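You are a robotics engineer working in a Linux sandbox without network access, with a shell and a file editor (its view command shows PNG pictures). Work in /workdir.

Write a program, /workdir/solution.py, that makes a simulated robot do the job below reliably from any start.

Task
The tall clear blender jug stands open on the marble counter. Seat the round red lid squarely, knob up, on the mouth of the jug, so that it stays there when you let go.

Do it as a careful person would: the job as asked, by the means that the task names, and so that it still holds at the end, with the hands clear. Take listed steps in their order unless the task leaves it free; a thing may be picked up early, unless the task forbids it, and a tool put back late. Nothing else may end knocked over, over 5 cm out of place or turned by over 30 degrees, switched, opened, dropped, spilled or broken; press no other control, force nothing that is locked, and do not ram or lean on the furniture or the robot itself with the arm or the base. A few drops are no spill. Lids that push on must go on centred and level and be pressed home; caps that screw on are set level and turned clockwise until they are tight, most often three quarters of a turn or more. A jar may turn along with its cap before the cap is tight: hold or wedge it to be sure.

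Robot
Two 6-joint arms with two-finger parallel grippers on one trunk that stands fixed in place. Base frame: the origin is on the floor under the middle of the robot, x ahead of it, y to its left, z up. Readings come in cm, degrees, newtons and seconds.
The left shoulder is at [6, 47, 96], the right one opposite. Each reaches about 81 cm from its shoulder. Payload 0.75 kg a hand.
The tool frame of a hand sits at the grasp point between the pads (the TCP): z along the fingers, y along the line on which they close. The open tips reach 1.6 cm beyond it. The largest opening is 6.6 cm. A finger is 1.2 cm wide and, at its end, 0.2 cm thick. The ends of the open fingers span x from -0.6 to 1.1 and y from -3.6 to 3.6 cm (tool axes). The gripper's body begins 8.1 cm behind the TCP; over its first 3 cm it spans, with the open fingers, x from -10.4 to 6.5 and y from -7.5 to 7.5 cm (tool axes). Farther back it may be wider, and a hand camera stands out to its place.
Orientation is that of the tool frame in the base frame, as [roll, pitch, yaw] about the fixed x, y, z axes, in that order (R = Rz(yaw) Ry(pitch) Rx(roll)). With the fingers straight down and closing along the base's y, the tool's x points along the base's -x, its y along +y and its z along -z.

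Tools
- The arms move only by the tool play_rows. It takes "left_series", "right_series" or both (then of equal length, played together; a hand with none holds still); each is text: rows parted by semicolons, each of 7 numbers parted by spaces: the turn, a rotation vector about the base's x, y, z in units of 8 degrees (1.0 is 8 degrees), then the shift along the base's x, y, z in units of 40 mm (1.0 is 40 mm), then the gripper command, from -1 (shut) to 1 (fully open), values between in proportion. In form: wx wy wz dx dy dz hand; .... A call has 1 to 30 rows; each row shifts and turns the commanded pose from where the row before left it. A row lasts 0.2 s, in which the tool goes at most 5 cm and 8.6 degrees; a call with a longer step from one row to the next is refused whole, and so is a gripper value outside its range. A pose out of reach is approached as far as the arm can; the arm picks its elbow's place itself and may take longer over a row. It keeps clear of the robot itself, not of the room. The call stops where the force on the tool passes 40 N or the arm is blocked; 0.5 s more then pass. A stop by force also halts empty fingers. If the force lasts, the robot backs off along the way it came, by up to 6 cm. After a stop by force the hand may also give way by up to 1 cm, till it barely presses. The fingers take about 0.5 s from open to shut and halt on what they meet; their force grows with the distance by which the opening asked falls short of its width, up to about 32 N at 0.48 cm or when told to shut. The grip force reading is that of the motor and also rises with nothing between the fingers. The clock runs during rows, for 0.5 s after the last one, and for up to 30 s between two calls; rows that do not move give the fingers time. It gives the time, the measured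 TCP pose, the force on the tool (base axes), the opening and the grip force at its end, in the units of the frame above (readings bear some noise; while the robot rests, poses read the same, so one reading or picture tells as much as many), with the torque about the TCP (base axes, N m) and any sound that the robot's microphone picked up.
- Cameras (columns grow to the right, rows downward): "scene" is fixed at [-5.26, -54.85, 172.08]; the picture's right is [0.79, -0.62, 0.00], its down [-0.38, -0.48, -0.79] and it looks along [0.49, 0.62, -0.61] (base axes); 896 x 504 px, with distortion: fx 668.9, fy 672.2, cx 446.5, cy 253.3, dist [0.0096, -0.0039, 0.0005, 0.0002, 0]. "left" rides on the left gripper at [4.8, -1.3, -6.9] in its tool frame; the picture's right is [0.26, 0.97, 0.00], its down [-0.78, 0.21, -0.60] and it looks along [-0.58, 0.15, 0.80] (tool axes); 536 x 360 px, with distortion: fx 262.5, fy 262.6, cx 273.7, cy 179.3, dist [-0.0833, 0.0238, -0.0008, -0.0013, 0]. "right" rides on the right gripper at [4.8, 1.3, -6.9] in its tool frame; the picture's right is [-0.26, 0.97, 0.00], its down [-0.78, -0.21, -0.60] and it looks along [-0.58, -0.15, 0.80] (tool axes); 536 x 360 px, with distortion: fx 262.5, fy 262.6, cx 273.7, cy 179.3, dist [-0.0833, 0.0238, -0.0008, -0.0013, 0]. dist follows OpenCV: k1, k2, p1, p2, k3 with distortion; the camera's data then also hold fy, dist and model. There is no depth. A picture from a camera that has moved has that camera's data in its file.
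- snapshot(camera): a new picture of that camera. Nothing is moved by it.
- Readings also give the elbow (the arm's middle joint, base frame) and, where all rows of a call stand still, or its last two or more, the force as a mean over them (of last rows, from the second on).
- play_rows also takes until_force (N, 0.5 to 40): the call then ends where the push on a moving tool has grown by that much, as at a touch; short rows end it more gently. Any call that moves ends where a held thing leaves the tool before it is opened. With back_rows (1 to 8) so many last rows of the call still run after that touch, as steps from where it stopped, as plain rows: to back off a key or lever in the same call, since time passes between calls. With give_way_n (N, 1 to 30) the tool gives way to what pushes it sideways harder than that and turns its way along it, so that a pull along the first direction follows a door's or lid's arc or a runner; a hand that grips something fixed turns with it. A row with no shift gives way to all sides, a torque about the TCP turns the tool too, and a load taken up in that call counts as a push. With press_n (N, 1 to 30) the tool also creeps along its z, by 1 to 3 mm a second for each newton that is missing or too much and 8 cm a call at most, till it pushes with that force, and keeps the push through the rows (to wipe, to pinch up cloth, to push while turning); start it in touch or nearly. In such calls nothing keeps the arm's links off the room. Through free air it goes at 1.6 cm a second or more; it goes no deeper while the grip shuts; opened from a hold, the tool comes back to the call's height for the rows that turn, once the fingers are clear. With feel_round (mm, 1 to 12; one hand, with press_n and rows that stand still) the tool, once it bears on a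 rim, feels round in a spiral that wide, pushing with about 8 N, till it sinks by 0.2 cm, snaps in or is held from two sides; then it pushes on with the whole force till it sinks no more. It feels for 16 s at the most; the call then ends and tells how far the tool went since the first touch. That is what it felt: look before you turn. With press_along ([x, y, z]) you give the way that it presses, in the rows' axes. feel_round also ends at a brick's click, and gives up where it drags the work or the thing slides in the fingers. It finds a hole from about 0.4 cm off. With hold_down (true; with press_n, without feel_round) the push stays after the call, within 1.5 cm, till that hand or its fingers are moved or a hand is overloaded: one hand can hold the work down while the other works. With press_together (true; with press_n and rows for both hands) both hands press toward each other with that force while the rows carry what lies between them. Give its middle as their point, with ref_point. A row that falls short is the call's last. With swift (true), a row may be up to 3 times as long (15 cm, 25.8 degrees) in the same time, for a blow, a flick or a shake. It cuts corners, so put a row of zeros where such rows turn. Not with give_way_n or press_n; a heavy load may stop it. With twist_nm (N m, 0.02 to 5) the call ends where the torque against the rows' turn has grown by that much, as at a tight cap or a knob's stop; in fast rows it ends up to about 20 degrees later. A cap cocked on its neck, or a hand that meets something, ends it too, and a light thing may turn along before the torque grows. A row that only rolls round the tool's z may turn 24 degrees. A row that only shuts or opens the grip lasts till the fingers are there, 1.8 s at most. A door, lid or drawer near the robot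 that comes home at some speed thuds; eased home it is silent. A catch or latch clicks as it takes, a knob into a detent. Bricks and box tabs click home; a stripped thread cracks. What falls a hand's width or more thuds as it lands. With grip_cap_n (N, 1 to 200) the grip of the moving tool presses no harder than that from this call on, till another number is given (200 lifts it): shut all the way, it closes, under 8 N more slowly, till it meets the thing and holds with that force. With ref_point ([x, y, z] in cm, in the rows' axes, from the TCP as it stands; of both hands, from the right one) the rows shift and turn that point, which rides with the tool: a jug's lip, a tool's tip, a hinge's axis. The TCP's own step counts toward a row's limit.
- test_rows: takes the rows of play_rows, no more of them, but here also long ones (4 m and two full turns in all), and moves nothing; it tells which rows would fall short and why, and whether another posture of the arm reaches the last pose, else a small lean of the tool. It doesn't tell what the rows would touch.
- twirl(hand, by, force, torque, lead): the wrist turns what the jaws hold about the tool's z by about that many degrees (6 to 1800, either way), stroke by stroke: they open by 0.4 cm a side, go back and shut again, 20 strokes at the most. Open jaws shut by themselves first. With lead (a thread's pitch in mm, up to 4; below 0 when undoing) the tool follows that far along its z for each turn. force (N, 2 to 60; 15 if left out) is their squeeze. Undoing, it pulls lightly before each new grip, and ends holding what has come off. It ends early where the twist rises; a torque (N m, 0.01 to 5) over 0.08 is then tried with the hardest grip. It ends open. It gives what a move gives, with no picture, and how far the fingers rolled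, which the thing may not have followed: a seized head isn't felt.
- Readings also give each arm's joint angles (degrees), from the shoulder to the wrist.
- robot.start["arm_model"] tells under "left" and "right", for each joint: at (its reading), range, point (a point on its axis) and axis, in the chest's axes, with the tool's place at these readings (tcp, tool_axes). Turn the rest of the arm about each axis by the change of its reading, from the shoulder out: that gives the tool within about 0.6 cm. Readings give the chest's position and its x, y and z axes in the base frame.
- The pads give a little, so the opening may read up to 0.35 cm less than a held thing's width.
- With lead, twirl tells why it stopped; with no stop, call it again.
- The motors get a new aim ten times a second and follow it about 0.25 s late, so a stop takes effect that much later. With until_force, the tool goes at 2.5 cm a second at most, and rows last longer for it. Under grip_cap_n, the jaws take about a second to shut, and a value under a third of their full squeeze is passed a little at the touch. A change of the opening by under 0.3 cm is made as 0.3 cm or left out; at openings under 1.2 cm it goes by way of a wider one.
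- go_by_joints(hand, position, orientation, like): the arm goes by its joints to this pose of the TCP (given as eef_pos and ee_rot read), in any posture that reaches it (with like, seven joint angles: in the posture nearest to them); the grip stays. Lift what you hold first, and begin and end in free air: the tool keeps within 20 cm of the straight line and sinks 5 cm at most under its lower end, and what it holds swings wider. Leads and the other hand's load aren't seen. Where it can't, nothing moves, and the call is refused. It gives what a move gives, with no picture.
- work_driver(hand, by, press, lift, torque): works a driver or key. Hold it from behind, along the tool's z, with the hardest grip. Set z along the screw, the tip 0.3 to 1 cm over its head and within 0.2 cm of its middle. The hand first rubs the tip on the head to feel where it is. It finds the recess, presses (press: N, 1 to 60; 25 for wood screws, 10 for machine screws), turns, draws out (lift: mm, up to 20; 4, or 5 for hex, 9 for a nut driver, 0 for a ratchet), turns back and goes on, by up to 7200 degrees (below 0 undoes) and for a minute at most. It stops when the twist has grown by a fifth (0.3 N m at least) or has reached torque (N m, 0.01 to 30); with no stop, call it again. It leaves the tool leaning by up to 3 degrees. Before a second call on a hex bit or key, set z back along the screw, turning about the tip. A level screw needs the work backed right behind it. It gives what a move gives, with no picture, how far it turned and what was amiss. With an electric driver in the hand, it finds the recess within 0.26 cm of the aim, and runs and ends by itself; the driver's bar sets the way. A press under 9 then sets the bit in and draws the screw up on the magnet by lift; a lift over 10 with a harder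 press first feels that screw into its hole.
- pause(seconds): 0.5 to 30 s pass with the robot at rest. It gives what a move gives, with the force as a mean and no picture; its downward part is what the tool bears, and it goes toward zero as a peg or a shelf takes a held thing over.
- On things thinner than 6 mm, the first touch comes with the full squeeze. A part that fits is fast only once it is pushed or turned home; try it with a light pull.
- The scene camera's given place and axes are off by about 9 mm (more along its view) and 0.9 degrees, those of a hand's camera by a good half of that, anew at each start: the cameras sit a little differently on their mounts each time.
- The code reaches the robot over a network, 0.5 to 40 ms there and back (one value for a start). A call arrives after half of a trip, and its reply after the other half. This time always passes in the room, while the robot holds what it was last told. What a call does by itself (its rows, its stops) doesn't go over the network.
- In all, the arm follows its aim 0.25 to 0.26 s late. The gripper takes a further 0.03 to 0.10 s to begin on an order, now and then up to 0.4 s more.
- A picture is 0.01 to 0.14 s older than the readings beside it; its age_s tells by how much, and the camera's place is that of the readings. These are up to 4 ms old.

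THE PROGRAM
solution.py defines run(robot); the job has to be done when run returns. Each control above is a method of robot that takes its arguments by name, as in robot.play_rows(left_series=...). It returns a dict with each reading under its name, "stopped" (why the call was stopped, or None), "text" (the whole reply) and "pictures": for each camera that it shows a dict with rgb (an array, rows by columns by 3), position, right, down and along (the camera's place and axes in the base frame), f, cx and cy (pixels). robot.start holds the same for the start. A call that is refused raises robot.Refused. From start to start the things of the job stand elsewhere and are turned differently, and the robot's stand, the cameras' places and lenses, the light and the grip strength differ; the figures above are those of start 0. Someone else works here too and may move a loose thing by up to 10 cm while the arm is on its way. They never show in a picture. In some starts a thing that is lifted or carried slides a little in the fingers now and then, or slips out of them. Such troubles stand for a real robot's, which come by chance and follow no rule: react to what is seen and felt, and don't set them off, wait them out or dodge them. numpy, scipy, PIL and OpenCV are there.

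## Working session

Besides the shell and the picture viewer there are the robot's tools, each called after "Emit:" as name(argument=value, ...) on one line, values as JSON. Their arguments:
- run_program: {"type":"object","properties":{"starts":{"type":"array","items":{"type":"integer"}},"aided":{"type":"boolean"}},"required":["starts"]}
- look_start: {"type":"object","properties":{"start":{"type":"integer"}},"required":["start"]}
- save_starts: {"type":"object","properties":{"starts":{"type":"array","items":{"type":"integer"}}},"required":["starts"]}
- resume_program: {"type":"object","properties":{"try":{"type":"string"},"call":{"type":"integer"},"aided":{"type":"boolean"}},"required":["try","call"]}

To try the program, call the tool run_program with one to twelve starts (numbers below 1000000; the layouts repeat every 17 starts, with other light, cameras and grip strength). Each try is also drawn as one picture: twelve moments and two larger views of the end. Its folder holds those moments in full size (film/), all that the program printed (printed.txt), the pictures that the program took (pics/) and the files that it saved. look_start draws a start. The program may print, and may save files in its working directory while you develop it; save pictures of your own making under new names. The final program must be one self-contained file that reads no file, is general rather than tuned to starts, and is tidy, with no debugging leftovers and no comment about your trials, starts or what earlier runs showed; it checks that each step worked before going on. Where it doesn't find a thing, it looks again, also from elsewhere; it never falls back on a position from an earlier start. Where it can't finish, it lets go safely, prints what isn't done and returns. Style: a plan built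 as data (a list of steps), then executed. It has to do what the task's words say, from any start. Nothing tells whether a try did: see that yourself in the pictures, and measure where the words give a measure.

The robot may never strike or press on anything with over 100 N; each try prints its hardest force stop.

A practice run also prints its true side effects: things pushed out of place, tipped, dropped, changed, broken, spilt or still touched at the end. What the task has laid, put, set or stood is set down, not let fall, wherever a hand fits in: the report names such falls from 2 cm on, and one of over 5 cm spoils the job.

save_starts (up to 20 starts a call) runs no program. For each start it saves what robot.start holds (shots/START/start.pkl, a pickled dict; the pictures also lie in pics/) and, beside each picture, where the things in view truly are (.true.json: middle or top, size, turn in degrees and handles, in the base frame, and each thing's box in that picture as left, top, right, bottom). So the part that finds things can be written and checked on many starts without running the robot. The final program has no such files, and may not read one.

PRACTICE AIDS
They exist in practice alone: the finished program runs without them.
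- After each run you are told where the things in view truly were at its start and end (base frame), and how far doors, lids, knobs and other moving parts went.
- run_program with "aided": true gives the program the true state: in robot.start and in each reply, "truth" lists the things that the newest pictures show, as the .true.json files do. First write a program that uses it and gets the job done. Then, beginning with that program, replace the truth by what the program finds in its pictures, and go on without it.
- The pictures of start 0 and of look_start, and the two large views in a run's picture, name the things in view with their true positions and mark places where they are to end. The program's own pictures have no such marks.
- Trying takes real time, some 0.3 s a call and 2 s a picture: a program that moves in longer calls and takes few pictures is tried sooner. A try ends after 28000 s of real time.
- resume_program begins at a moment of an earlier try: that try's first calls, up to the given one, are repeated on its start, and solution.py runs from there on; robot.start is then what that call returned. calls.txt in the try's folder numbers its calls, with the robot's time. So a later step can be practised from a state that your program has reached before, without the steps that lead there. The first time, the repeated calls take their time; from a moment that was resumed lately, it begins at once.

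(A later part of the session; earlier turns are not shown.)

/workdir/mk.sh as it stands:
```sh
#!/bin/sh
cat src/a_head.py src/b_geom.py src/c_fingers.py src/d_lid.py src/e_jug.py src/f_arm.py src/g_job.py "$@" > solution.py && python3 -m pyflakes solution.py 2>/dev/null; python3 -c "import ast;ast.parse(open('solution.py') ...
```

View /workdir/runs/027_start28/film.png

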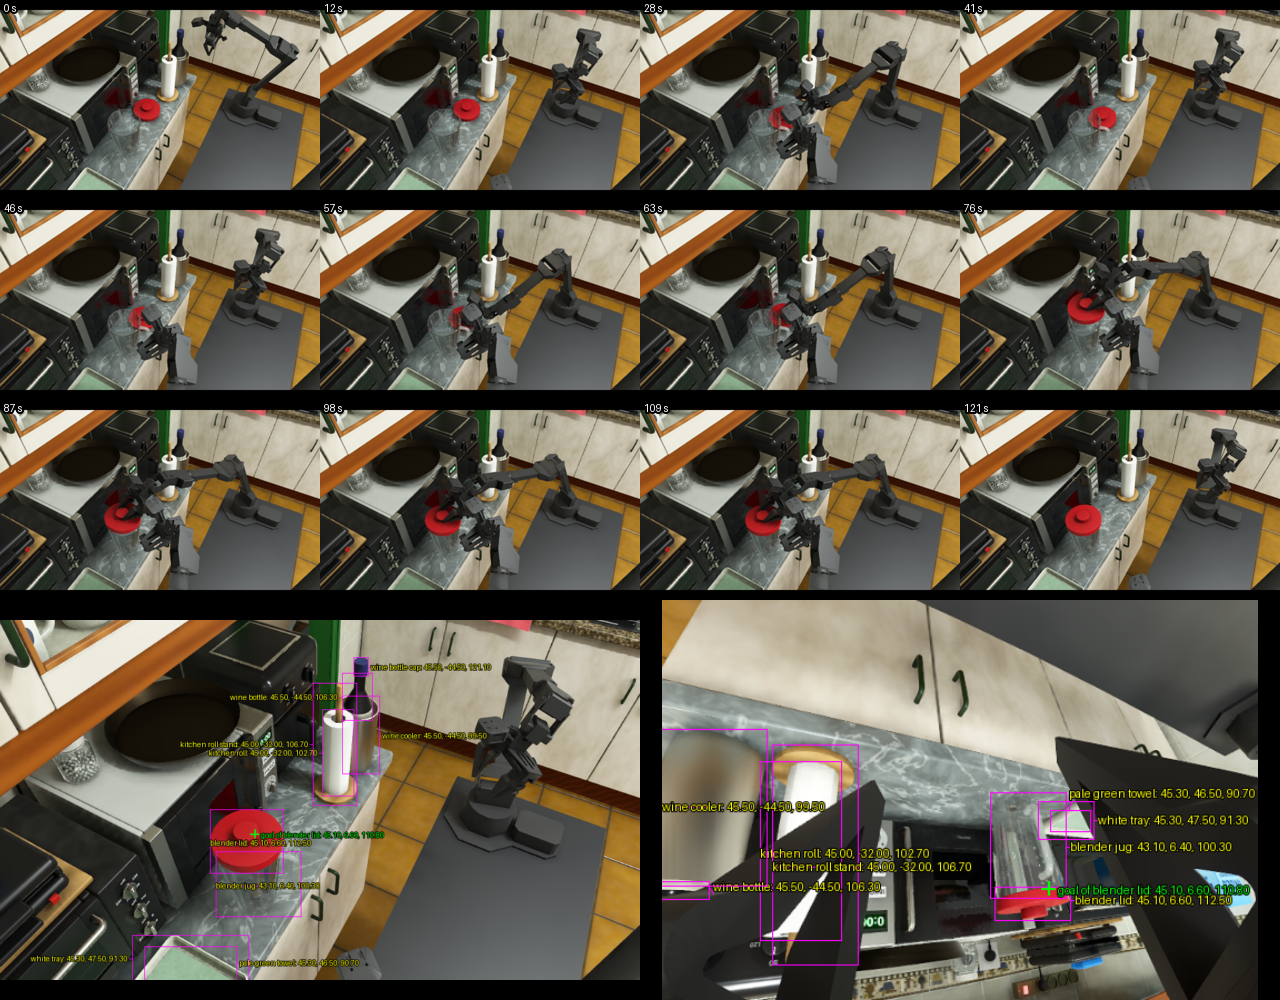

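```bash
cd /workdir && ./mk.sh && awk 'length>120{print FILENAME": "FNR": "length}' solution.py; grep -nE "open\(|pickle|truth|say\(|import " solution.py; python3 - <<'EOF'
import ast,re
src=open('/workdir/solution.py').read(); t=ast.parse(src)
names=set()
for n in ast.walk(t):
    if isinstance(n,(ast.FunctionDef,ast.ClassDef)): names.add(n.name)
for n in t.body:
    if isinstance(n,ast.Assign):
        for x in ast.walk(n.targets[0]):
            if isinstance(x,ast.Name): names.add(x.id)
print([n for n in names if len(re.findall(r'\b'+n+r'\b',src))<2])
EOF
grep -niE "#.*(start|trial|run |earlier|tried)" solution.py; wc solution.py; md5sum solution.py; cp solution.py tmp/final_v27.py
```

```text
8:from itertools import product
10:import cv2
11:import numpy as np
12:from scipy.ndimage import map_coordinates, maximum_filter
13:from scipy.optimize import least_squares, minimize
14:from scipy.spatial.transform import Rotation
['run']
60:# Where the lid is tried, one after another, along and across the watching hand's line of sight.
 1046  6338 51587 solution.py
de58e9a512d3ec293c42d51bc660dab7  solution.py
```

```bash
cd /workdir && sed -i "s/^# Where the lid is tried, one after another, along/# The points aimed at, one after another, along/" src/a_head.py && ./mk.sh && sed -n 58,64p solution.py && cp solution.py tmp/final_v27.py && md5sum solution.py
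```

```text
# The way down to the jug (gap over the rim, tolerance).
CENTRING_STAGES = ((3.6, 0.6), (2.0, 0.25))
# The points aimed at, one after another, along and across the watching hand's line of sight.
AIMS = ((0, 0), (0, 0), (0, 0.28), (0, -0.28), (0.28, 0), (-0.28, 0),
        (0.28, 0.3), (-0.28, -0.3), (-0.28, 0.3), (0.28, -0.3))
# A press goes by steps of the command; the wrist would yield by PRESS_TURN at each.
PRESS_STEP, PRESS_TURN, PRESS_DEPTH = 0.35, 0.55, 9.0
3c6e77afb2bde48fe55d18909f7ffe58  solution.py
```

Emit:
run_program(starts=[200,201,202,203,204,205,206,207,208,209])

```text
start 200: the program ran to its end; ended at 278 s after 322 calls; force stops 0; side effects: none; picture: runs/028_start200/film.png
truly, at the start (base frame, cm): blender lid middle [43.4, -14.6, 92.0], turned 175.0 degrees; blender jug middle [44.0, 5.2, 100.3], turned 166.0 degrees; wine bottle cap middle [45.5, -49.5, 121.1], turned -90.0 degrees; wine bottle middle [45.5, -49.5, 106.3], turned -90.0 degrees; kitchen roll middle [45.0, -37.0, 102.7], turned -90.0 degrees; wine cooler middle [45.5, -49.5, 99.5], turned -90.0 degrees; kitchen roll stand middle [45.0, -37.0, 106.7], turned -90.0 degrees; pale green towel middle [45.3, 41.5, 90.7], its own corners [[36.8, 63.2, 90.7], [36.8, 19.8, 90.7], [53.8, 19.9, 90.7], [53.7, 63.1, 90.7]], 100% lying open; air fryer timer middle [59.7, -49.5, 114.0], turned to 0.0 degrees (shut 0.0, open 240.0); white tray middle [45.3, 42.5, 91.3], turned -90.0 degrees; mini oven door middle [58.3, 41.2, 106.1], turned to 0.0 degrees (shut 0.0, open 80.0); air fryer heat dial middle [59.7, -39.5, 114.0], turned to 0.0 degrees (shut 0.0, open 270.0); sandwich press switch middle [61.0, 30.0, 119.1], turned to -0.0 degrees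 (shut 0.0, open 20.0); microwave start key middle [57.6, -24.8, 106.5], slid to -0.0 (shut 0.0, open 0.3); microwave stop key middle [57.6, -24.8, 102.5], slid to -0.0 (shut 0.0, open 0.3); mini oven heat dial middle [57.2, 20.7, 111.0], turned to 0.0 degrees (shut 0.0, open 250.0)
truly, at the end (base frame, cm): blender lid middle [44.3, 7.2, 112.5], turned -133.0 degrees; blender jug middle [43.9, 5.3, 100.3], turned 167.0 degrees; kitchen roll middle [45.0, -37.0, 102.7], turned -90.0 degrees; kitchen roll stand middle [45.0, -37.0, 106.7], turned -90.0 degrees; wine bottle cap middle [45.5, -49.5, 121.1], turned -90.0 degrees; wine bottle middle [45.5, -49.5, 106.3], turned -90.0 degrees; pale green towel middle [45.3, 41.5, 90.7], its own corners [[36.8, 63.2, 90.7], [36.8, 19.8, 90.7], [53.8, 19.9, 90.7], [53.7, 63.1, 90.7]], 100% lying open; wine cooler middle [45.5, -49.5, 99.5], turned -90.0 degrees; white tray middle [45.3, 42.5, 91.3], turned -90.0 degrees
truly, parts that move: air fryer timer turns from 0 (shut) to 240 (open) degrees: 0 at the start, 0 to 0 on the way, 0 at the end; mini oven door turns from 0 (shut) to 80 (open) degrees: 0 at the start, 0 to 0 on the way, 0 at the end; air fryer heat dial turns from 0 (shut) to 270 (open) degrees: 0 at the start, 0 to 0 on the way, 0 at the end; sandwich press switch turns from 0 (shut) to 20 (open) degrees: -0 at the start, -0 to -0 on the way, -0 at the end; microwave start key slides from 0 (shut) to 3 (open) mm: -0 at the start, -0 to -0 on the way, -0 at the end; microwave stop key slides from 0 (shut) to 3 (open) mm: -0 at the start, -0 to -0 on the way, -0 at the end; mini oven heat dial turns from 0 (shut) to 250 (open) degrees: 0 at the start, 0 to 0 on the way, 0 at the end; mini oven mode dial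 turns from 0 (shut) to 120 (open) degrees: 0 at the start, 0 to 0 on the way, 0 at the end
Could not take the lid: the fingers do not get to the knob.
The lid is pressed home on the jug.

start 201: the program ran to its end; ended at 181 s after 179 calls; force stops 0; side effects: none; picture: runs/028_start201/film.png
truly, at the start (base frame, cm): blender lid middle [43.1, -7.5, 92.0], turned -95.0 degrees; blender jug middle [47.8, 11.2, 100.3], turned 167.0 degrees; wine bottle cap middle [45.5, -39.5, 121.1], turned -90.0 degrees; wine bottle middle [45.5, -39.5, 106.3], turned -90.0 degrees; wine cooler middle [45.5, -39.5, 99.5], turned -90.0 degrees; kitchen roll middle [45.0, -27.0, 102.7], turned -90.0 degrees; pale green towel middle [45.3, 51.5, 90.7], its own corners [[36.8, 73.2, 90.7], [36.8, 29.8, 90.7], [53.8, 29.9, 90.7], [53.7, 73.1, 90.7]], 100% lying open; white tray middle [45.3, 52.5, 91.3], turned -90.0 degrees; mini oven door middle [58.3, 51.2, 106.1], turned to 0.0 degrees (shut 0.0, open 80.0); air fryer timer middle [59.7, -39.5, 114.0], turned to 0.0 degrees (shut 0.0, open 240.0); sandwich press switch middle [61.0, 40.0, 119.1], turned to -0.0 degrees (shut 0.0, open 20.0); mini oven heat dial middle [57.2, 30.7, 111.0], turned to 0.0 degrees (shut 0.0, open 250.0); kitchen roll stand middle [45.0, -27.0, 106.7], turned -90.0 degrees; mini oven mode dial middle [57.2, 30.7, 104.0], turned to 0.0 degrees (shut 0.0, open 120.0); air fryer heat dial middle [59.7, -29.5, 114.0], turned to 0.0 degrees (shut 0.0, open 270.0); sandwich press lid middle [70.0, 47.5, 124.1], turned to -0.0 degrees (shut 0.0, open 48.0)
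truly, at the end (base frame, cm): blender lid middle [48.2, 13.1, 112.5], turned -123.0 degrees; blender jug middle [47.7, 11.2, 100.3], turned 167.0 degrees; kitchen roll middle [45.0, -27.0, 102.7], turned -90.0 degrees; wine bottle cap middle [45.5, -39.5, 121.1], turned -90.0 degrees; wine bottle middle [45.5, -39.5, 106.3], turned -90.0 degrees; kitchen roll stand middle [45.0, -27.0, 106.7], turned -90.0 degrees; wine cooler middle [45.5, -39.5, 99.5], turned -90.0 degrees
truly, parts that move: mini oven door turns from 0 (shut) to 80 (open) degrees: 0 at the start, 0 to 0 on the way, 0 at the end; air fryer timer turns from 0 (shut) to 240 (open) degrees: 0 at the start, 0 to 0 on the way, 0 at the end; sandwich press switch turns from 0 (shut) to 20 (open) degrees: -0 at the start, -0 to -0 on the way, -0 at the end; mini oven heat dial turns from 0 (shut) to 250 (open) degrees: 0 at the start, 0 to 0 on the way, 0 at the end; mini oven mode dial turns from 0 (shut) to 120 (open) degrees: 0 at the start, 0 to 0 on the way, 0 at the end; air fryer heat dial turns from 0 (shut) to 270 (open) degrees: 0 at the start, 0 to 0 on the way, 0 at the end; sandwich press lid turns from 0 (shut) to 48 (open) degrees: -0 at the start, -0 to -0 on the way, -0 at the end; microwave start key slides from 0 (shut) to 3 (open) mm: -0 at the start, -0 to -0 on the way, -0 at the end
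Could not take the lid: the lid has moved.
The lid is pressed home on the jug.

start 202: the program ran to its end; ended at 432 s after 438 calls; force stops 1, the hardest at 40 N; side effects: none; picture: runs/028_start202/film.png
truly, at the start (base frame, cm): blender lid middle [47.7, -9.7, 92.0], turned 80.0 degrees; blender jug middle [45.6, 7.1, 100.3], turned 96.0 degrees; wine bottle cap middle [45.5, -44.5, 121.1], turned -90.0 degrees; wine bottle middle [45.5, -44.5, 106.3], turned -90.0 degrees; wine cooler middle [45.5, -44.5, 99.5], turned -90.0 degrees; kitchen roll middle [45.0, -32.0, 102.7], turned -90.0 degrees; kitchen roll stand middle [45.0, -32.0, 106.7], turned -90.0 degrees; pale green towel middle [45.3, 46.5, 90.7], its own corners [[36.8, 68.2, 90.7], [36.8, 24.8, 90.7], [53.8, 24.9, 90.7], [53.7, 68.1, 90.7]], 100% lying open; white tray middle [45.3, 47.5, 91.3], turned -90.0 degrees; air fryer timer middle [59.7, -44.5, 114.0], turned to 0.0 degrees (shut 0.0, open 240.0); mini oven door middle [58.3, 46.2, 106.1], turned to 0.0 degrees (shut 0.0, open 80.0); air fryer heat dial middle [59.7, -34.5, 114.0], turned to 0.0 degrees (shut 0.0, open 270.0); sandwich press switch middle [61.0, 35.0, 119.1], turned to -0.0 degrees (shut 0.0, open 20.0); mini oven heat dial middle [57.2, 25.7, 111.0], turned to 0.0 degrees (shut 0.0, open 250.0); mini oven mode dial middle [57.2, 25.7, 104.0], turned to 0.0 degrees (shut 0.0, open 120.0); mini oven timer middle [57.2, 25.7, 97.0], turned to 0.0 degrees (shut 0.0, open 240.0)
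truly, at the end (base frame, cm): blender lid middle [47.5, 7.4, 112.5], turned 84.0 degrees; blender jug middle [45.6, 7.1, 100.3], turned 97.0 degrees; kitchen roll middle [45.0, -32.0, 102.7], turned -90.0 degrees; kitchen roll stand middle [45.0, -32.0, 106.7], turned -90.0 degrees; wine bottle cap middle [45.5, -44.5, 121.1], turned -90.0 degrees; wine bottle middle [45.5, -44.5, 106.3], turned -90.0 degrees; wine cooler middle [45.5, -44.5, 99.5], turned -90.0 degrees
truly, parts that move: air fryer timer turns from 0 (shut) to 240 (open) degrees: 0 at the start, 0 to 0 on the way, 0 at the end; mini oven door turns from 0 (shut) to 80 (open) degrees: 0 at the start, 0 to 0 on the way, 0 at the end; air fryer heat dial turns from 0 (shut) to 270 (open) degrees: 0 at the start, 0 to 0 on the way, 0 at the end; sandwich press switch turns from 0 (shut) to 20 (open) degrees: -0 at the start, -0 to -0 on the way, -0 at the end; mini oven heat dial turns from 0 (shut) to 250 (open) degrees: 0 at the start, 0 to 0 on the way, 0 at the end; mini oven mode dial turns from 0 (shut) to 120 (open) degrees: 0 at the start, 0 to 0 on the way, 0 at the end; mini oven timer turns from 0 (shut) to 240 (open) degrees: 0 at the start, 0 to 0 on the way, 0 at the end; sandwich press lid turns from 0 (shut) to 48 (open) degrees: -0 at the start, -0 to -0 on the way, -0 at the end
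Could not take the lid: the lid has moved.
Could not bring the lid over the jug: the left arm stopped in row 4 (left hand): the held thing left the tool; the commanded pose is now the measured one.
Could not take the lid: the fingers do not get to the knob.
Could not watch the jug's mouth: the jug is not where it was.
The lid is pressed home on the jug.

start 203: the program ran to its end; ended at 126 s after 115 calls; force stops 0; side effects: none; picture: runs/028_start203/film.png
truly, at the start (base frame, cm): blender lid middle [44.2, -10.6, 92.0], turned 178.0 degrees; blender jug middle [45.5, 9.2, 100.3], turned -16.0 degrees; wine bottle middle [45.5, -44.5, 106.3], turned -90.0 degrees; wine cooler middle [45.5, -44.5, 99.5], turned -90.0 degrees; kitchen roll middle [45.0, -32.0, 102.7], turned -90.0 degrees; kitchen roll stand middle [45.0, -32.0, 106.7], turned -90.0 degrees; pale green towel middle [45.3, 46.5, 90.7], its own corners [[36.8, 68.2, 90.7], [36.8, 24.8, 90.7], [53.8, 24.9, 90.7], [53.7, 68.1, 90.7]], 100% lying open; white tray middle [45.3, 47.5, 91.3], turned -90.0 degrees; air fryer timer middle [59.7, -44.5, 114.0], turned to 0.0 degrees (shut 0.0, open 240.0); mini oven door middle [58.3, 46.2, 106.1], turned to 0.0 degrees (shut 0.0, open 80.0); air fryer heat dial middle [59.7, -34.5, 114.0], turned to 0.0 degrees (shut 0.0, open 270.0); sandwich press switch middle [61.0, 35.0, 119.1], turned to -0.0 degrees (shut 0.0, open 20.0); mini oven heat dial middle [57.2, 25.7, 111.0], turned to 0.0 degrees (shut 0.0, open 250.0); mini oven mode dial middle [57.2, 25.7, 104.0], turned to 0.0 degrees (shut 0.0, open 120.0); mini oven timer middle [57.2, 25.7, 97.0], turned to 0.0 degrees (shut 0.0, open 240.0); microwave start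 key middle [57.6, -19.8, 106.5], slid to -0.0 (shut 0.0, open 0.3)
truly, at the end (base frame, cm): blender lid middle [45.1, 7.3, 112.5], turned -133.0 degrees; blender jug middle [45.7, 9.2, 100.3], turned -16.0 degrees; kitchen roll middle [45.0, -32.0, 102.7], turned -90.0 degrees; kitchen roll stand middle [45.0, -32.0, 106.7], turned -90.0 degrees; wine bottle middle [45.5, -44.5, 106.3], turned -90.0 degrees; wine cooler middle [45.5, -44.5, 99.5], turned -90.0 degrees
truly, parts that move: air fryer timer turns from 0 (shut) to 240 (open) degrees: 0 at the start, 0 to 0 on the way, 0 at the end; mini oven door turns from 0 (shut) to 80 (open) degrees: 0 at the start, 0 to 0 on the way, 0 at the end; air fryer heat dial turns from 0 (shut) to 270 (open) degrees: 0 at the start, 0 to 0 on the way, 0 at the end; sandwich press switch turns from 0 (shut) to 20 (open) degrees: -0 at the start, -0 to -0 on the way, -0 at the end; mini oven heat dial turns from 0 (shut) to 250 (open) degrees: 0 at the start, 0 to 0 on the way, 0 at the end; mini oven mode dial turns from 0 (shut) to 120 (open) degrees: 0 at the start, 0 to 0 on the way, 0 at the end; mini oven timer turns from 0 (shut) to 240 (open) degrees: 0 at the start, 0 to 0 on the way, 0 at the end; microwave start key slides from 0 (shut) to 3 (open) mm: -0 at the start, -0 to -0 on the way, -0 at the end
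Could not take the lid: the lid has moved.
The lid is pressed home on the jug.

start 204: the program ran to its end; ended at 276 s after 291 calls; force stops 2, the hardest at 40 N; side effects: none; picture: runs/028_start204/film.png
truly, at the start (base frame, cm): blender lid middle [51.0, -15.4, 92.0], turned 15.0 degrees; blender jug middle [48.8, 10.1, 100.3], turned -175.0 degrees; wine bottle middle [50.5, -44.5, 106.3], turned -90.0 degrees; wine cooler middle [50.5, -44.5, 99.5], turned -90.0 degrees; kitchen roll middle [50.0, -32.0, 102.7], turned -90.0 degrees; kitchen roll stand middle [50.0, -32.0, 106.7], turned -90.0 degrees; pale green towel middle [50.3, 46.5, 90.7], its own corners [[41.8, 68.2, 90.7], [41.8, 24.8, 90.7], [58.8, 24.9, 90.7], [58.7, 68.1, 90.7]], 100% lying open; white tray middle [50.3, 47.5, 91.3], turned -90.0 degrees; mini oven door middle [63.3, 46.2, 106.1], turned to 0.0 degrees (shut 0.0, open 80.0); air fryer heat dial middle [64.7, -34.5, 114.0], turned to 0.0 degrees (shut 0.0, open 270.0); sandwich press switch middle [66.0, 35.0, 119.1], turned to -0.0 degrees (shut 0.0, open 20.0); mini oven heat dial middle [62.2, 25.7, 111.0], turned to 0.0 degrees (shut 0.0, open 250.0); mini oven mode dial middle [62.2, 25.7, 104.0], turned to 0.0 degrees (shut 0.0, open 120.0); mini oven timer middle [62.2, 25.7, 97.0], turned to 0.0 degrees (shut 0.0, open 240.0); microwave start key middle [62.6, -19.8, 106.5], slid to -0.0 (shut 0.0, open 0.3); microwave stop key middle [62.6, -19.8, 102.5], slid to -0.0 (shut 0.0, open 0.3)
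truly, at the end (base frame, cm): blender lid middle [48.6, 12.0, 112.5], turned -11.0 degrees; blender jug middle [48.7, 10.1, 100.3], turned -175.0 degrees; kitchen roll middle [50.0, -32.0, 102.7], turned -90.0 degrees; kitchen roll stand middle [50.0, -32.0, 106.7], turned -90.0 degrees; wine bottle middle [50.5, -44.5, 106.3], turned -90.0 degrees
truly, parts that move: mini oven door turns from 0 (shut) to 80 (open) degrees: 0 at the start, 0 to 0 on the way, 0 at the end; air fryer heat dial turns from 0 (shut) to 270 (open) degrees: 0 at the start, 0 to 0 on the way, 0 at the end; sandwich press switch turns from 0 (shut) to 20 (open) degrees: -0 at the start, -0 to -0 on the way, -0 at the end; mini oven heat dial turns from 0 (shut) to 250 (open) degrees: 0 at the start, 0 to 0 on the way, 0 at the end; mini oven mode dial turns from 0 (shut) to 120 (open) degrees: 0 at the start, 0 to 0 on the way, 0 at the end; mini oven timer turns from 0 (shut) to 240 (open) degrees: 0 at the start, 0 to 0 on the way, 0 at the end; microwave start key slides from 0 (shut) to 3 (open) mm: -0 at the start, -0 to -0 on the way, -0 at the end; microwave stop key slides from 0 (shut) to 3 (open) mm: -0 at the start, -0 to -0 on the way, -0 at the end
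Could not pick up the lid: the right arm stopped in row 3 (right hand): the held thing left the tool; the commanded pose is now the measured one.
Could not raise the lid: the left arm stopped in row 3 (left hand): the force on the tool passed its limit at 40 N (the readings are from after the stop); the commanded pose is now the measured one.
The lid is pressed home on the jug.

start 205: the program ran to its end; ended at 106 s after 99 calls; force stops 0; side effects: none; picture: runs/028_start205/film.png
truly, at the start (base frame, cm): blender lid middle [50.2, -14.4, 92.0], turned 86.0 degrees; blender jug middle [47.8, 4.6, 100.3], turned 87.0 degrees; wine bottle cap middle [50.5, -49.5, 121.1], turned -90.0 degrees; wine bottle middle [50.5, -49.5, 106.3], turned -90.0 degrees; kitchen roll middle [50.0, -37.0, 102.7], turned -90.0 degrees; wine cooler middle [50.5, -49.5, 99.5], turned -90.0 degrees; kitchen roll stand middle [50.0, -37.0, 106.7], turned -90.0 degrees; pale green towel middle [50.3, 41.5, 90.7], its own corners [[41.8, 63.2, 90.7], [41.8, 19.8, 90.7], [58.8, 19.9, 90.7], [58.7, 63.1, 90.7]], 100% lying open; white tray middle [50.3, 42.5, 91.3], turned -90.0 degrees; mini oven door middle [63.3, 41.2, 106.1], turned to 0.0 degrees (shut 0.0, open 80.0); air fryer heat dial middle [64.7, -39.5, 114.0], turned to 0.0 degrees (shut 0.0, open 270.0); sandwich press switch middle [66.0, 30.0, 119.1], turned to -0.0 degrees (shut 0.0, open 20.0); microwave start key middle [62.6, -24.8, 106.5], slid to -0.0 (shut 0.0, open 0.3); water box tap button middle [40.4, 80.5, 95.7], slid to -0.0 (shut 0.0, open 0.4); microwave stop key middle [62.6, -24.8, 102.5], slid to -0.0 (shut 0.0, open 0.3); water box middle [50.0, 80.5, 104.5], turned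 -90.0 degrees
truly, at the end (base frame, cm): blender lid middle [49.8, 4.4, 112.5], turned 131.0 degrees; blender jug middle [47.8, 4.5, 100.3], turned 86.0 degrees; kitchen roll middle [50.0, -37.0, 102.7], turned -90.0 degrees
truly, parts that move: mini oven door turns from 0 (shut) to 80 (open) degrees: 0 at the start, 0 to 0 on the way, 0 at the end; air fryer heat dial turns from 0 (shut) to 270 (open) degrees: 0 at the start, 0 to 0 on the way, 0 at the end; sandwich press switch turns from 0 (shut) to 20 (open) degrees: -0 at the start, -0 to -0 on the way, -0 at the end; microwave start key slides from 0 (shut) to 3 (open) mm: -0 at the start, -0 to -0 on the way, -0 at the end; water box tap button slides from 0 (shut) to 4 (open) mm: -0 at the start, -0 to -0 on the way, -0 at the end; microwave stop key slides from 0 (shut) to 3 (open) mm: -0 at the start, -0 to -0 on the way, -0 at the end; mini oven heat dial turns from 0 (shut) to 250 (open) degrees: 0 at the start, 0 to 0 on the way, 0 at the end; mini oven mode dial turns from 0 (shut) to 120 (open) degrees: 0 at the start, 0 to 0 on the way, 0 at the end
The lid is pressed home on the jug.

start 206: the program ran to its end; ended at 163 s after 148 calls; force stops 1, the hardest at 40 N; side effects: none; picture: runs/028_start206/film.png
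truly, at the start (base frame, cm): blender lid middle [47.0, -8.0, 92.0], turned -102.0 degrees; blender jug middle [47.4, 11.6, 100.3], turned -180.0 degrees; wine bottle middle [45.5, -44.5, 106.3], turned -90.0 degrees; wine cooler middle [45.5, -44.5, 99.5], turned -90.0 degrees; kitchen roll middle [45.0, -32.0, 102.7], turned -90.0 degrees; kitchen roll stand middle [45.0, -32.0, 106.7], turned -90.0 degrees; pale green towel middle [45.3, 46.5, 90.7], its own corners [[36.8, 68.2, 90.7], [36.8, 24.8, 90.7], [53.8, 24.9, 90.7], [53.7, 68.1, 90.7]], 100% lying open; white tray middle [45.3, 47.5, 91.3], turned -90.0 degrees; air fryer timer middle [59.7, -44.5, 114.0], turned to 0.0 degrees (shut 0.0, open 240.0); mini oven door middle [58.3, 46.2, 106.1], turned to 0.0 degrees (shut 0.0, open 80.0); air fryer heat dial middle [59.7, -34.5, 114.0], turned to 0.0 degrees (shut 0.0, open 270.0); sandwich press switch middle [61.0, 35.0, 119.1], turned to -0.0 degrees (shut 0.0, open 20.0); mini oven heat dial middle [57.2, 25.7, 111.0], turned to 0.0 degrees (shut 0.0, open 250.0); mini oven mode dial middle [57.2, 25.7, 104.0], turned to 0.0 degrees (shut 0.0, open 120.0); mini oven timer middle [57.2, 25.7, 97.0], turned to 0.0 degrees (shut 0.0, open 240.0); microwave start key middle [57.6, -19.8, 106.5], slid to -0.0 (shut 0.0, open 0.3)
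truly, at the end (base frame, cm): blender lid middle [47.4, 13.7, 112.5], turned -118.0 degrees; blender jug middle [47.5, 11.7, 100.3], turned -178.0 degrees; kitchen roll middle [45.0, -32.0, 102.7], turned -90.0 degrees; kitchen roll stand middle [45.0, -32.0, 106.7], turned -90.0 degrees; wine bottle cap middle [45.5, -44.5, 121.1], turned -90.0 degrees; wine bottle middle [45.5, -44.5, 106.3], turned -90.0 degrees; wine cooler middle [45.5, -44.5, 99.5], turned -90.0 degrees
truly, parts that move: air fryer timer turns from 0 (shut) to 240 (open) degrees: 0 at the start, 0 to 0 on the way, 0 at the end; mini oven door turns from 0 (shut) to 80 (open) degrees: 0 at the start, 0 to 0 on the way, 0 at the end; air fryer heat dial turns from 0 (shut) to 270 (open) degrees: 0 at the start, 0 to 0 on the way, 0 at the end; sandwich press switch turns from 0 (shut) to 20 (open) degrees: -0 at the start, -0 to -0 on the way, -0 at the end; mini oven heat dial turns from 0 (shut) to 250 (open) degrees: 0 at the start, 0 to 0 on the way, 0 at the end; mini oven mode dial turns from 0 (shut) to 120 (open) degrees: 0 at the start, 0 to 0 on the way, 0 at the end; mini oven timer turns from 0 (shut) to 240 (open) degrees: 0 at the start, 0 to 0 on the way, 0 at the end; microwave start key slides from 0 (shut) to 3 (open) mm: -0 at the start, -0 to -0 on the way, -0 at the end
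The lid is pressed home on the jug.

start 207: the program ran to its end; ended at 101 s after 94 calls; force stops 0; side effects: none; picture: runs/028_start207/film.png
truly, at the start (base frame, cm): blender lid middle [49.5, -14.4, 92.0], turned -151.0 degrees; blender jug middle [52.9, 3.0, 100.3], turned -90.0 degrees; wine bottle cap middle [50.5, -49.5, 121.1], turned -90.0 degrees; wine bottle middle [50.5, -49.5, 106.3], turned -90.0 degrees; kitchen roll middle [50.0, -37.0, 102.7], turned -90.0 degrees; wine cooler middle [50.5, -49.5, 99.5], turned -90.0 degrees; kitchen roll stand middle [50.0, -37.0, 106.7], turned -90.0 degrees; pale green towel middle [50.3, 41.5, 90.7], its own corners [[41.8, 63.2, 90.7], [41.8, 19.8, 90.7], [58.8, 19.9, 90.7], [58.7, 63.1, 90.7]], 100% lying open; white tray middle [50.3, 42.5, 91.3], turned -90.0 degrees; air fryer timer middle [64.7, -49.5, 114.0], turned to 0.0 degrees (shut 0.0, open 240.0); mini oven door middle [63.3, 41.2, 106.1], turned to 0.0 degrees (shut 0.0, open 80.0); air fryer heat dial middle [64.7, -39.5, 114.0], turned to 0.0 degrees (shut 0.0, open 270.0); sandwich press switch middle [66.0, 30.0, 119.1], turned to -0.0 degrees (shut 0.0, open 20.0); water box tap button middle [40.4, 80.5, 95.7], slid to -0.0 (shut 0.0, open 0.4); microwave start key middle [62.6, -24.8, 106.5], slid to -0.0 (shut 0.0, open 0.3); water box middle [50.0, 80.5, 104.5], turned -90.0 degrees
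truly, at the end (base frame, cm): blender lid middle [51.1, 3.0, 112.5], turned -108.0 degrees; blender jug middle [53.1, 3.0, 100.3], turned -90.0 degrees; kitchen roll middle [50.0, -37.0, 102.7], turned -90.0 degrees; kitchen roll stand middle [50.0, -37.0, 106.7], turned -90.0 degrees
truly, parts that move: air fryer timer turns from 0 (shut) to 240 (open) degrees: 0 at the start, 0 to 0 on the way, 0 at the end; mini oven door turns from 0 (shut) to 80 (open) degrees: 0 at the start, 0 to 0 on the way, 0 at the end; air fryer heat dial turns from 0 (shut) to 270 (open) degrees: 0 at the start, 0 to 0 on the way, 0 at the end; sandwich press switch turns from 0 (shut) to 20 (open) degrees: -0 at the start, -0 to -0 on the way, -0 at the end; water box tap button slides from 0 (shut) to 4 (open) mm: -0 at the start, -0 to -0 on the way, -0 at the end; microwave start key slides from 0 (shut) to 3 (open) mm: -0 at the start, -0 to -0 on the way, -0 at the end; mini oven heat dial turns from 0 (shut) to 250 (open) degrees: 0 at the start, 0 to 0 on the way, 0 at the end; mini oven mode dial turns from 0 (shut) to 120 (open) degrees: 0 at the start, 0 to 0 on the way, 0 at the end
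The lid is pressed home on the jug.

start 208: the program ran to its end; ended at 120 s after 118 calls; force stops 0; side effects: none; picture: runs/028_start208/film.png
truly, at the start (base frame, cm): blender lid middle [44.3, -14.0, 92.0], turned -11.0 degrees; blender jug middle [44.9, 2.9, 100.3], turned 89.0 degrees; wine bottle cap middle [45.5, -44.5, 121.1], turned -90.0 degrees; wine bottle middle [45.5, -44.5, 106.3], turned -90.0 degrees; wine cooler middle [45.5, -44.5, 99.5], turned -90.0 degrees; kitchen roll middle [45.0, -32.0, 102.7], turned -90.0 degrees; kitchen roll stand middle [45.0, -32.0, 106.7], turned -90.0 degrees; pale green towel middle [45.3, 46.5, 90.7], its own corners [[36.8, 68.2, 90.7], [36.8, 24.8, 90.7], [53.8, 24.9, 90.7], [53.7, 68.1, 90.7]], 100% lying open; white tray middle [45.3, 47.5, 91.3], turned -90.0 degrees; air fryer timer middle [59.7, -44.5, 114.0], turned to 0.0 degrees (shut 0.0, open 240.0); mini oven door middle [58.3, 46.2, 106.1], turned to 0.0 degrees (shut 0.0, open 80.0); air fryer heat dial middle [59.7, -34.5, 114.0], turned to 0.0 degrees (shut 0.0, open 270.0); sandwich press switch middle [61.0, 35.0, 119.1], turned to -0.0 degrees (shut 0.0, open 20.0); mini oven heat dial middle [57.2, 25.7, 111.0], turned to 0.0 degrees (shut 0.0, open 250.0); mini oven mode dial middle [57.2, 25.7, 104.0], turned to 0.0 degrees (shut 0.0, open 120.0); mini oven timer middle [57.2, 25.7, 97.0], turned to 0.0 degrees (shut 0.0, open 240.0)
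truly, at the end (base frame, cm): blender lid middle [46.8, 2.9, 112.5], turned 41.0 degrees; blender jug middle [44.8, 2.9, 100.3], turned 88.0 degrees; kitchen roll middle [45.0, -32.0, 102.7], turned -90.0 degrees; kitchen roll stand middle [45.0, -32.0, 106.7], turned -90.0 degrees; wine bottle cap middle [45.5, -44.5, 121.1], turned -90.0 degrees; wine bottle middle [45.5, -44.5, 106.3], turned -90.0 degrees; wine cooler middle [45.5, -44.5, 99.5], turned -90.0 degrees
truly, parts that move: air fryer timer turns from 0 (shut) to 240 (open) degrees: 0 at the start, 0 to 0 on the way, 0 at the end; mini oven door turns from 0 (shut) to 80 (open) degrees: 0 at the start, 0 to 0 on the way, 0 at the end; air fryer heat dial turns from 0 (shut) to 270 (open) degrees: 0 at the start, 0 to 0 on the way, 0 at the end; sandwich press switch turns from 0 (shut) to 20 (open) degrees: -0 at the start, -0 to -0 on the way, -0 at the end; mini oven heat dial turns from 0 (shut) to 250 (open) degrees: 0 at the start, 0 to 0 on the way, 0 at the end; mini oven mode dial turns from 0 (shut) to 120 (open) degrees: 0 at the start, 0 to 0 on the way, 0 at the end; mini oven timer turns from 0 (shut) to 240 (open) degrees: 0 at the start, 0 to 0 on the way, 0 at the end; sandwich press lid turns from 0 (shut) to 48 (open) degrees: -0 at the start, -0 to -0 on the way, -0 at the end
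The lid is pressed home on the jug.

start 209: the program ran to its end; ended at 181 s after 191 calls; force stops 0; side effects: none; picture: runs/028_start209/film.png
truly, at the start (base frame, cm): blender lid middle [45.3, -10.9, 92.0], turned -8.0 degrees; blender jug middle [46.3, 8.5, 100.3], turned 108.0 degrees; wine bottle cap middle [45.5, -44.5, 121.1], turned -90.0 degrees; wine bottle middle [45.5, -44.5, 106.3], turned -90.0 degrees; wine cooler middle [45.5, -44.5, 99.5], turned -90.0 degrees; kitchen roll middle [45.0, -32.0, 102.7], turned -90.0 degrees; kitchen roll stand middle [45.0, -32.0, 106.7], turned -90.0 degrees; pale green towel middle [45.3, 46.5, 90.7], its own corners [[36.8, 68.2, 90.7], [36.8, 24.8, 90.7], [53.8, 24.9, 90.7], [53.7, 68.1, 90.7]], 100% lying open; white tray middle [45.3, 47.5, 91.3], turned -90.0 degrees; air fryer timer middle [59.7, -44.5, 114.0], turned to 0.0 degrees (shut 0.0, open 240.0); mini oven door middle [58.3, 46.2, 106.1], turned to 0.0 degrees (shut 0.0, open 80.0); air fryer heat dial middle [59.7, -34.5, 114.0], turned to 0.0 degrees (shut 0.0, open 270.0); sandwich press switch middle [61.0, 35.0, 119.1], turned to -0.0 degrees (shut 0.0, open 20.0); mini oven heat dial middle [57.2, 25.7, 111.0], turned to 0.0 degrees (shut 0.0, open 250.0); mini oven mode dial middle [57.2, 25.7, 104.0], turned to 0.0 degrees (shut 0.0, open 120.0); microwave start key middle [57.6, -19.8, 106.5], slid to -0.0 (shut 0.0, open 0.3)
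truly, at the end (base frame, cm): blender lid middle [48.2, 9.1, 112.5], turned -18.0 degrees; blender jug middle [46.4, 8.5, 100.3], turned 108.0 degrees; kitchen roll middle [45.0, -32.0, 102.7], turned -90.0 degrees; kitchen roll stand middle [45.0, -32.0, 106.7], turned -90.0 degrees; wine bottle cap middle [45.5, -44.5, 121.1], turned -90.0 degrees; wine bottle middle [45.5, -44.5, 106.3], turned -90.0 degrees; wine cooler middle [45.5, -44.5, 99.5], turned -90.0 degrees
truly, parts that move: air fryer timer turns from 0 (shut) to 240 (open) degrees: 0 at the start, 0 to 0 on the way, 0 at the end; mini oven door turns from 0 (shut) to 80 (open) degrees: 0 at the start, 0 to 0 on the way, 0 at the end; air fryer heat dial turns from 0 (shut) to 270 (open) degrees: 0 at the start, 0 to 0 on the way, 0 at the end; sandwich press switch turns from 0 (shut) to 20 (open) degrees: -0 at the start, -0 to -0 on the way, -0 at the end; mini oven heat dial turns from 0 (shut) to 250 (open) degrees: 0 at the start, 0 to 0 on the way, 0 at the end; mini oven mode dial turns from 0 (shut) to 120 (open) degrees: 0 at the start, 0 to 0 on the way, 0 at the end; microwave start key slides from 0 (shut) to 3 (open) mm: -0 at the start, -0 to -0 on the way, -0 at the end; sandwich press lid turns from 0 (shut) to 48 (open) degrees: -0 at the start, -0 to -0 on the way, -0 at the end
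Could not raise the lid: the left arm stopped in row 4 (left hand): the held thing left the tool; the commanded pose is now the measured one.
The lid is pressed home on the jug.
```

```bash
cd /workdir; python3 - <<'EOF'
import numpy as np
R={200:((44.3,7.2),(43.9,5.3),167),201:((48.2,13.1),(47.7,11.2),167),202:((47.5,7.4),(45.6,7.1),97),203:((45.1,7.3),(45.7,9.2),-16),204:((48.6,12.0),(48.7,10.1),-175),205:((49.8,4.4),(47.8,4.5),86),206:((47.4,13.7),(47.5,11.7),-178),207:((51.1,3.0),(53.1,3.0),-90),208:((46.8,2.9),(44.8,2.9),88),209:((48.2,9.1),(46.4,8.5),108)}
for s,(l,j,y) in R.items():
    y=np.radians(y); print(s,round(np.linalg.norm(np.array(l)-(np.array(j)-1.95*np.array([-np.sin(y),np.cos(y)]))),2),end='; ')
EOF
echo; ls runs/028_start204 runs/028_start204/pics | head -90 | tr '\n' ' '; cat runs/028_start204/calls.txt | awk '{printf "%s:%s%s ", $1,$2,substr($4,1,1)}'
```

```text
200 0.04; 201 0.06; 202 0.07; 203 0.07; 204 0.08; 205 0.07; 206 0.06; 207 0.05; 208 0.09; 209 0.05; 
runs/028_start204: calls.txt film film.png pics printed.txt solution.py  runs/028_start204/pics: 000_left.json 000_left.png 000_right.json 000_right.png 000_scene.json 000_scene.png 003_right.json 003_right.png 008_left.json 008_left.png 013_left.json 013_left.png 017_right.json 017_right.png 019_right.json 019_right.png 022_right.json 022_right.png 024_right.json 024_right.png 032_right.json 032_right.png 034_right.json 034_right.png 045_scene.json 045_scene.png 048_left.json 048_left.png 052_right.json 052_right.png 054_right.json 054_right.png 057_right.json 057_right.png 059_right.json 059_right.png 067_right.json 067_right.png 074_right.json 074_right.png 077_right.json 077_right.png 080_right.json 080_right.png 083_right.json 083_right.png 086_right.json 086_right.png 089_right.json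 089_right.png 091_right.json 091_right.png 093_right.json 093_right.png 097_right.json 097_right.png 101_right.json 101_right.png 103_right.json 103_right.png 105_right.json 105_right.png 109_right.json 109_right.png 113_right.json 113_right.png 115_right.json 115_right.png 118_right.json 118_right.png 120_right.json 120_right.png 122_right.json 122_right.png 125_right.json 125_right.png 127_right.json 127_right.png 139_right.json 139_right.png 143_left.json 1:1.5p 2:3.6p 3:3.6s 4:5.7p 5:7.2p 6:9.3p 7:9.3s 8:11.5p 9:16.7p 10:16.7s 11:22.1p 12:24.6p 13:24.6s 14:25.8p 15:25.8s 16:27.6p 17:27.6s 18:28.9p 19:28.9s 20:29.7p 21:30.4p 22:31.1p 23:31.8p 24:32.5p 25:33.2p 26:33.2s 27:34.6p 28:34.6s 29:36.5p 30:38.0p 31:39.1p 32:39.8p 33:41.7p 34:42.4p 35:45.5p 36:46.2p 37:46.2s 38:51.5p 39:51.5s 40:57.0p 41:59.5p 42:59.5s 43:60.8p 44:60.8s 45:62.6p 46:62.6s 47:63.9p 48:63.9s 49:64.7p 50:65.4p 51:66.1p 52:66.8p 53:67.5p 54:68.2p 55:68.2s 56:69.0p 57:69.7p 58:70.4p 59:71.1p 60:71.8p 61:72.5p 62:72.5s 63:73.3p 64:73.3s 65:74.0p 66:74.7p 67:74.7s 68:75.5p 69:76.2p 70:76.2s 71:77.0p 72:77.7p 73:77.7s 74:78.4p 75:78.4s 76:79.2p 77:79.2s 78:80.0p 79:80.0s 80:80.8p 81:81.5p 82:82.2p 83:82.2s 84:82.9p 85:83.6p 86:83.6s 87:84.4p 88:84.4s 89:85.2p 90:85.2s 91:85.9p 92:86.6p 93:87.3p 94:87.3s 95:88.1p 96:88.8p 97:88.8s 98:89.6p 99:89.6s 100:90.3p 101:91.0p 102:91.0s 103:91.8p 104:91.8s 105:93.2p 106:93.2s 107:94.3p 108:94.3s 109:95.9p 110:95.9s 111:98.0p 112:100.2p 113:102.3p 114:104.4p 115:106.3p 116:107.4p 117:108.3p 118:109.0p 119:110.9p 120:110.9s 121:113.8p 122:117.1p 123:117.1s 124:118.2p 125:118.2s 126:120.2p 127:120.2s 128:121.5p 129:121.5s 130:122.3p 131:123.0p 132:123.7p 133:123.7s 134:125.1p 135:125.1s 136:126.4p 137:126.4s 138:127.6p 139:127.6s 140:128.6p 141:129.3p 142:130.4p 143:132.3p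 144:132.3s 145:135.5p 146:135.5s 147:137.7p 148:137.7s 149:139.8p 150:141.9p 151:144.1p 152:146.2p 153:147.4p 154:148.6p 155:149.3p 156:151.2p 157:151.2s 158:153.3p 159:155.2p 160:155.2s 161:160.3p 162:160.3s 163:163.9p 164:166.2p 165:168.5p 166:168.5s 167:169.7p 168:169.7s 169:171.6p 170:171.6s 171:173.0p 172:173.0s 173:173.8p 174:174.5p 175:175.2p 176:175.9p 177:175.9s 178:176.6p 179:177.3p 180:178.1p 181:178.8p 182:178.8s 183:180.1p 184:180.1s 185:181.3p 186:181.3s 187:182.6p 188:182.6s 189:186.0p 190:186.0s 191:190.1p 192:190.1s 193:193.3p 194:193.3s 195:196.2s 196:197.6p 197:198.3p 198:198.3s 199:199.6p 200:200.3p 201:201.0p 202:201.7p 203:202.4p 204:203.1p 205:203.2s 206:204.3p 207:205.0p 208:205.7p 209:206.4p 210:207.1p 211:207.1s 212:208.3p 213:209.0p 214:209.7p 215:210.4p 216:211.1p 217:211.8p 218:212.5p 219:213.2p 220:213.9p 221:214.6p 222:215.3p 223:216.2p 224:217.1p 225:218.0p 226:218.9p 227:219.8p 228:220.8p 229:221.7p 230:222.6p 231:223.6p 232:224.5p 233:225.4p 234:226.3p 235:227.2p 236:228.1p 237:229.0p 238:229.9p 239:230.8p 240:231.7p 241:232.6p 242:233.4p 243:233.4s 244:233.5s 245:234.7p 246:234.7s 247:234.7s 248:236.4s 249:237.8p 250:237.8s 251:239.2p 252:239.9p 253:240.6p 254:241.3p 255:241.3s 256:242.5p 257:243.2p 258:243.2s 259:244.4p 260:245.1p 261:245.8p 262:246.5p 263:247.2p 264:247.9p 265:248.6p 266:249.3p 267:250.0p 268:250.7p 269:251.4p 270:252.1p 271:252.8p 272:253.7p 273:254.6p 274:255.5p 275:256.4p 276:257.3p 277:258.2p 278:259.1p 279:260.0p 280:260.9p 281:261.8p 282:262.7p 283:263.6p 284:264.5p 285:265.2p 286:266.5p 287:267.6p 288:269.5p 289:269.5s 290:272.2p 291:275.5p 
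```

View /workdir/runs/028_start204/film.png

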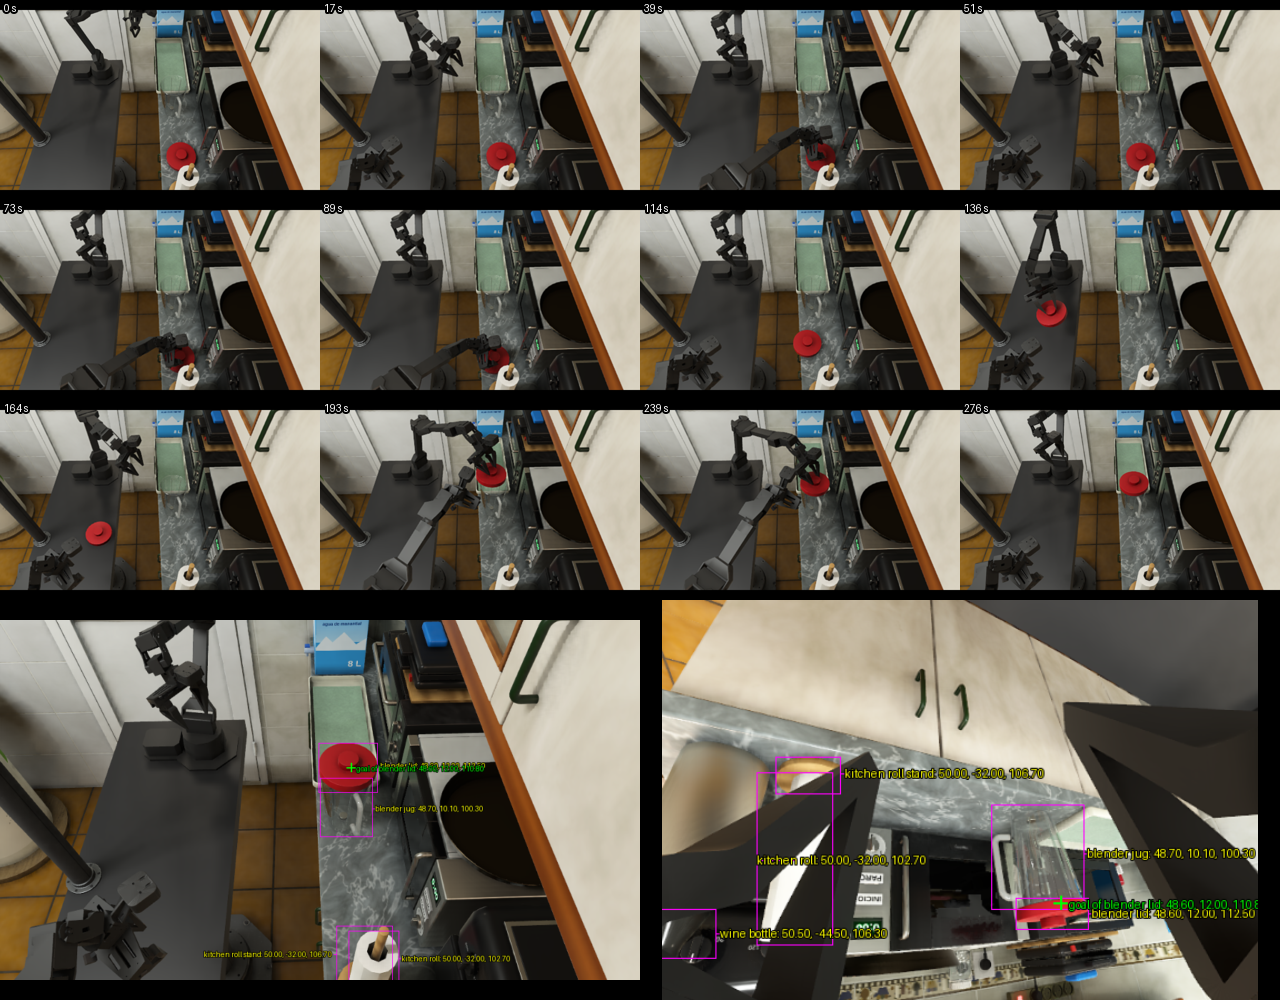

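View /workdir/runs/028_start202/film.png

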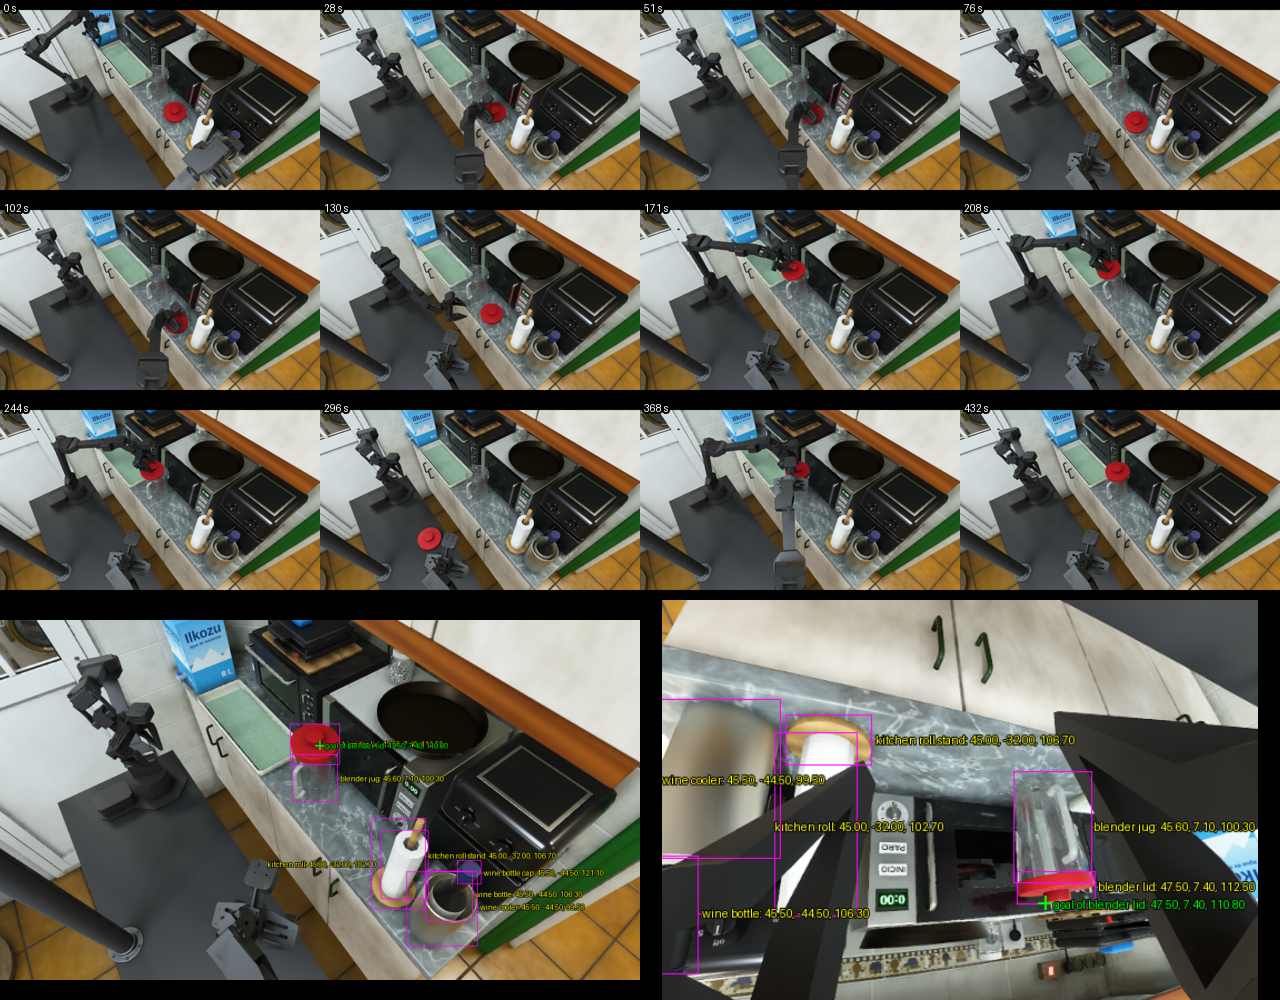

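```bash
cd /workdir && cp -r src src_v28 && ./mk.sh dbg.py
```

```text
(no output)
```

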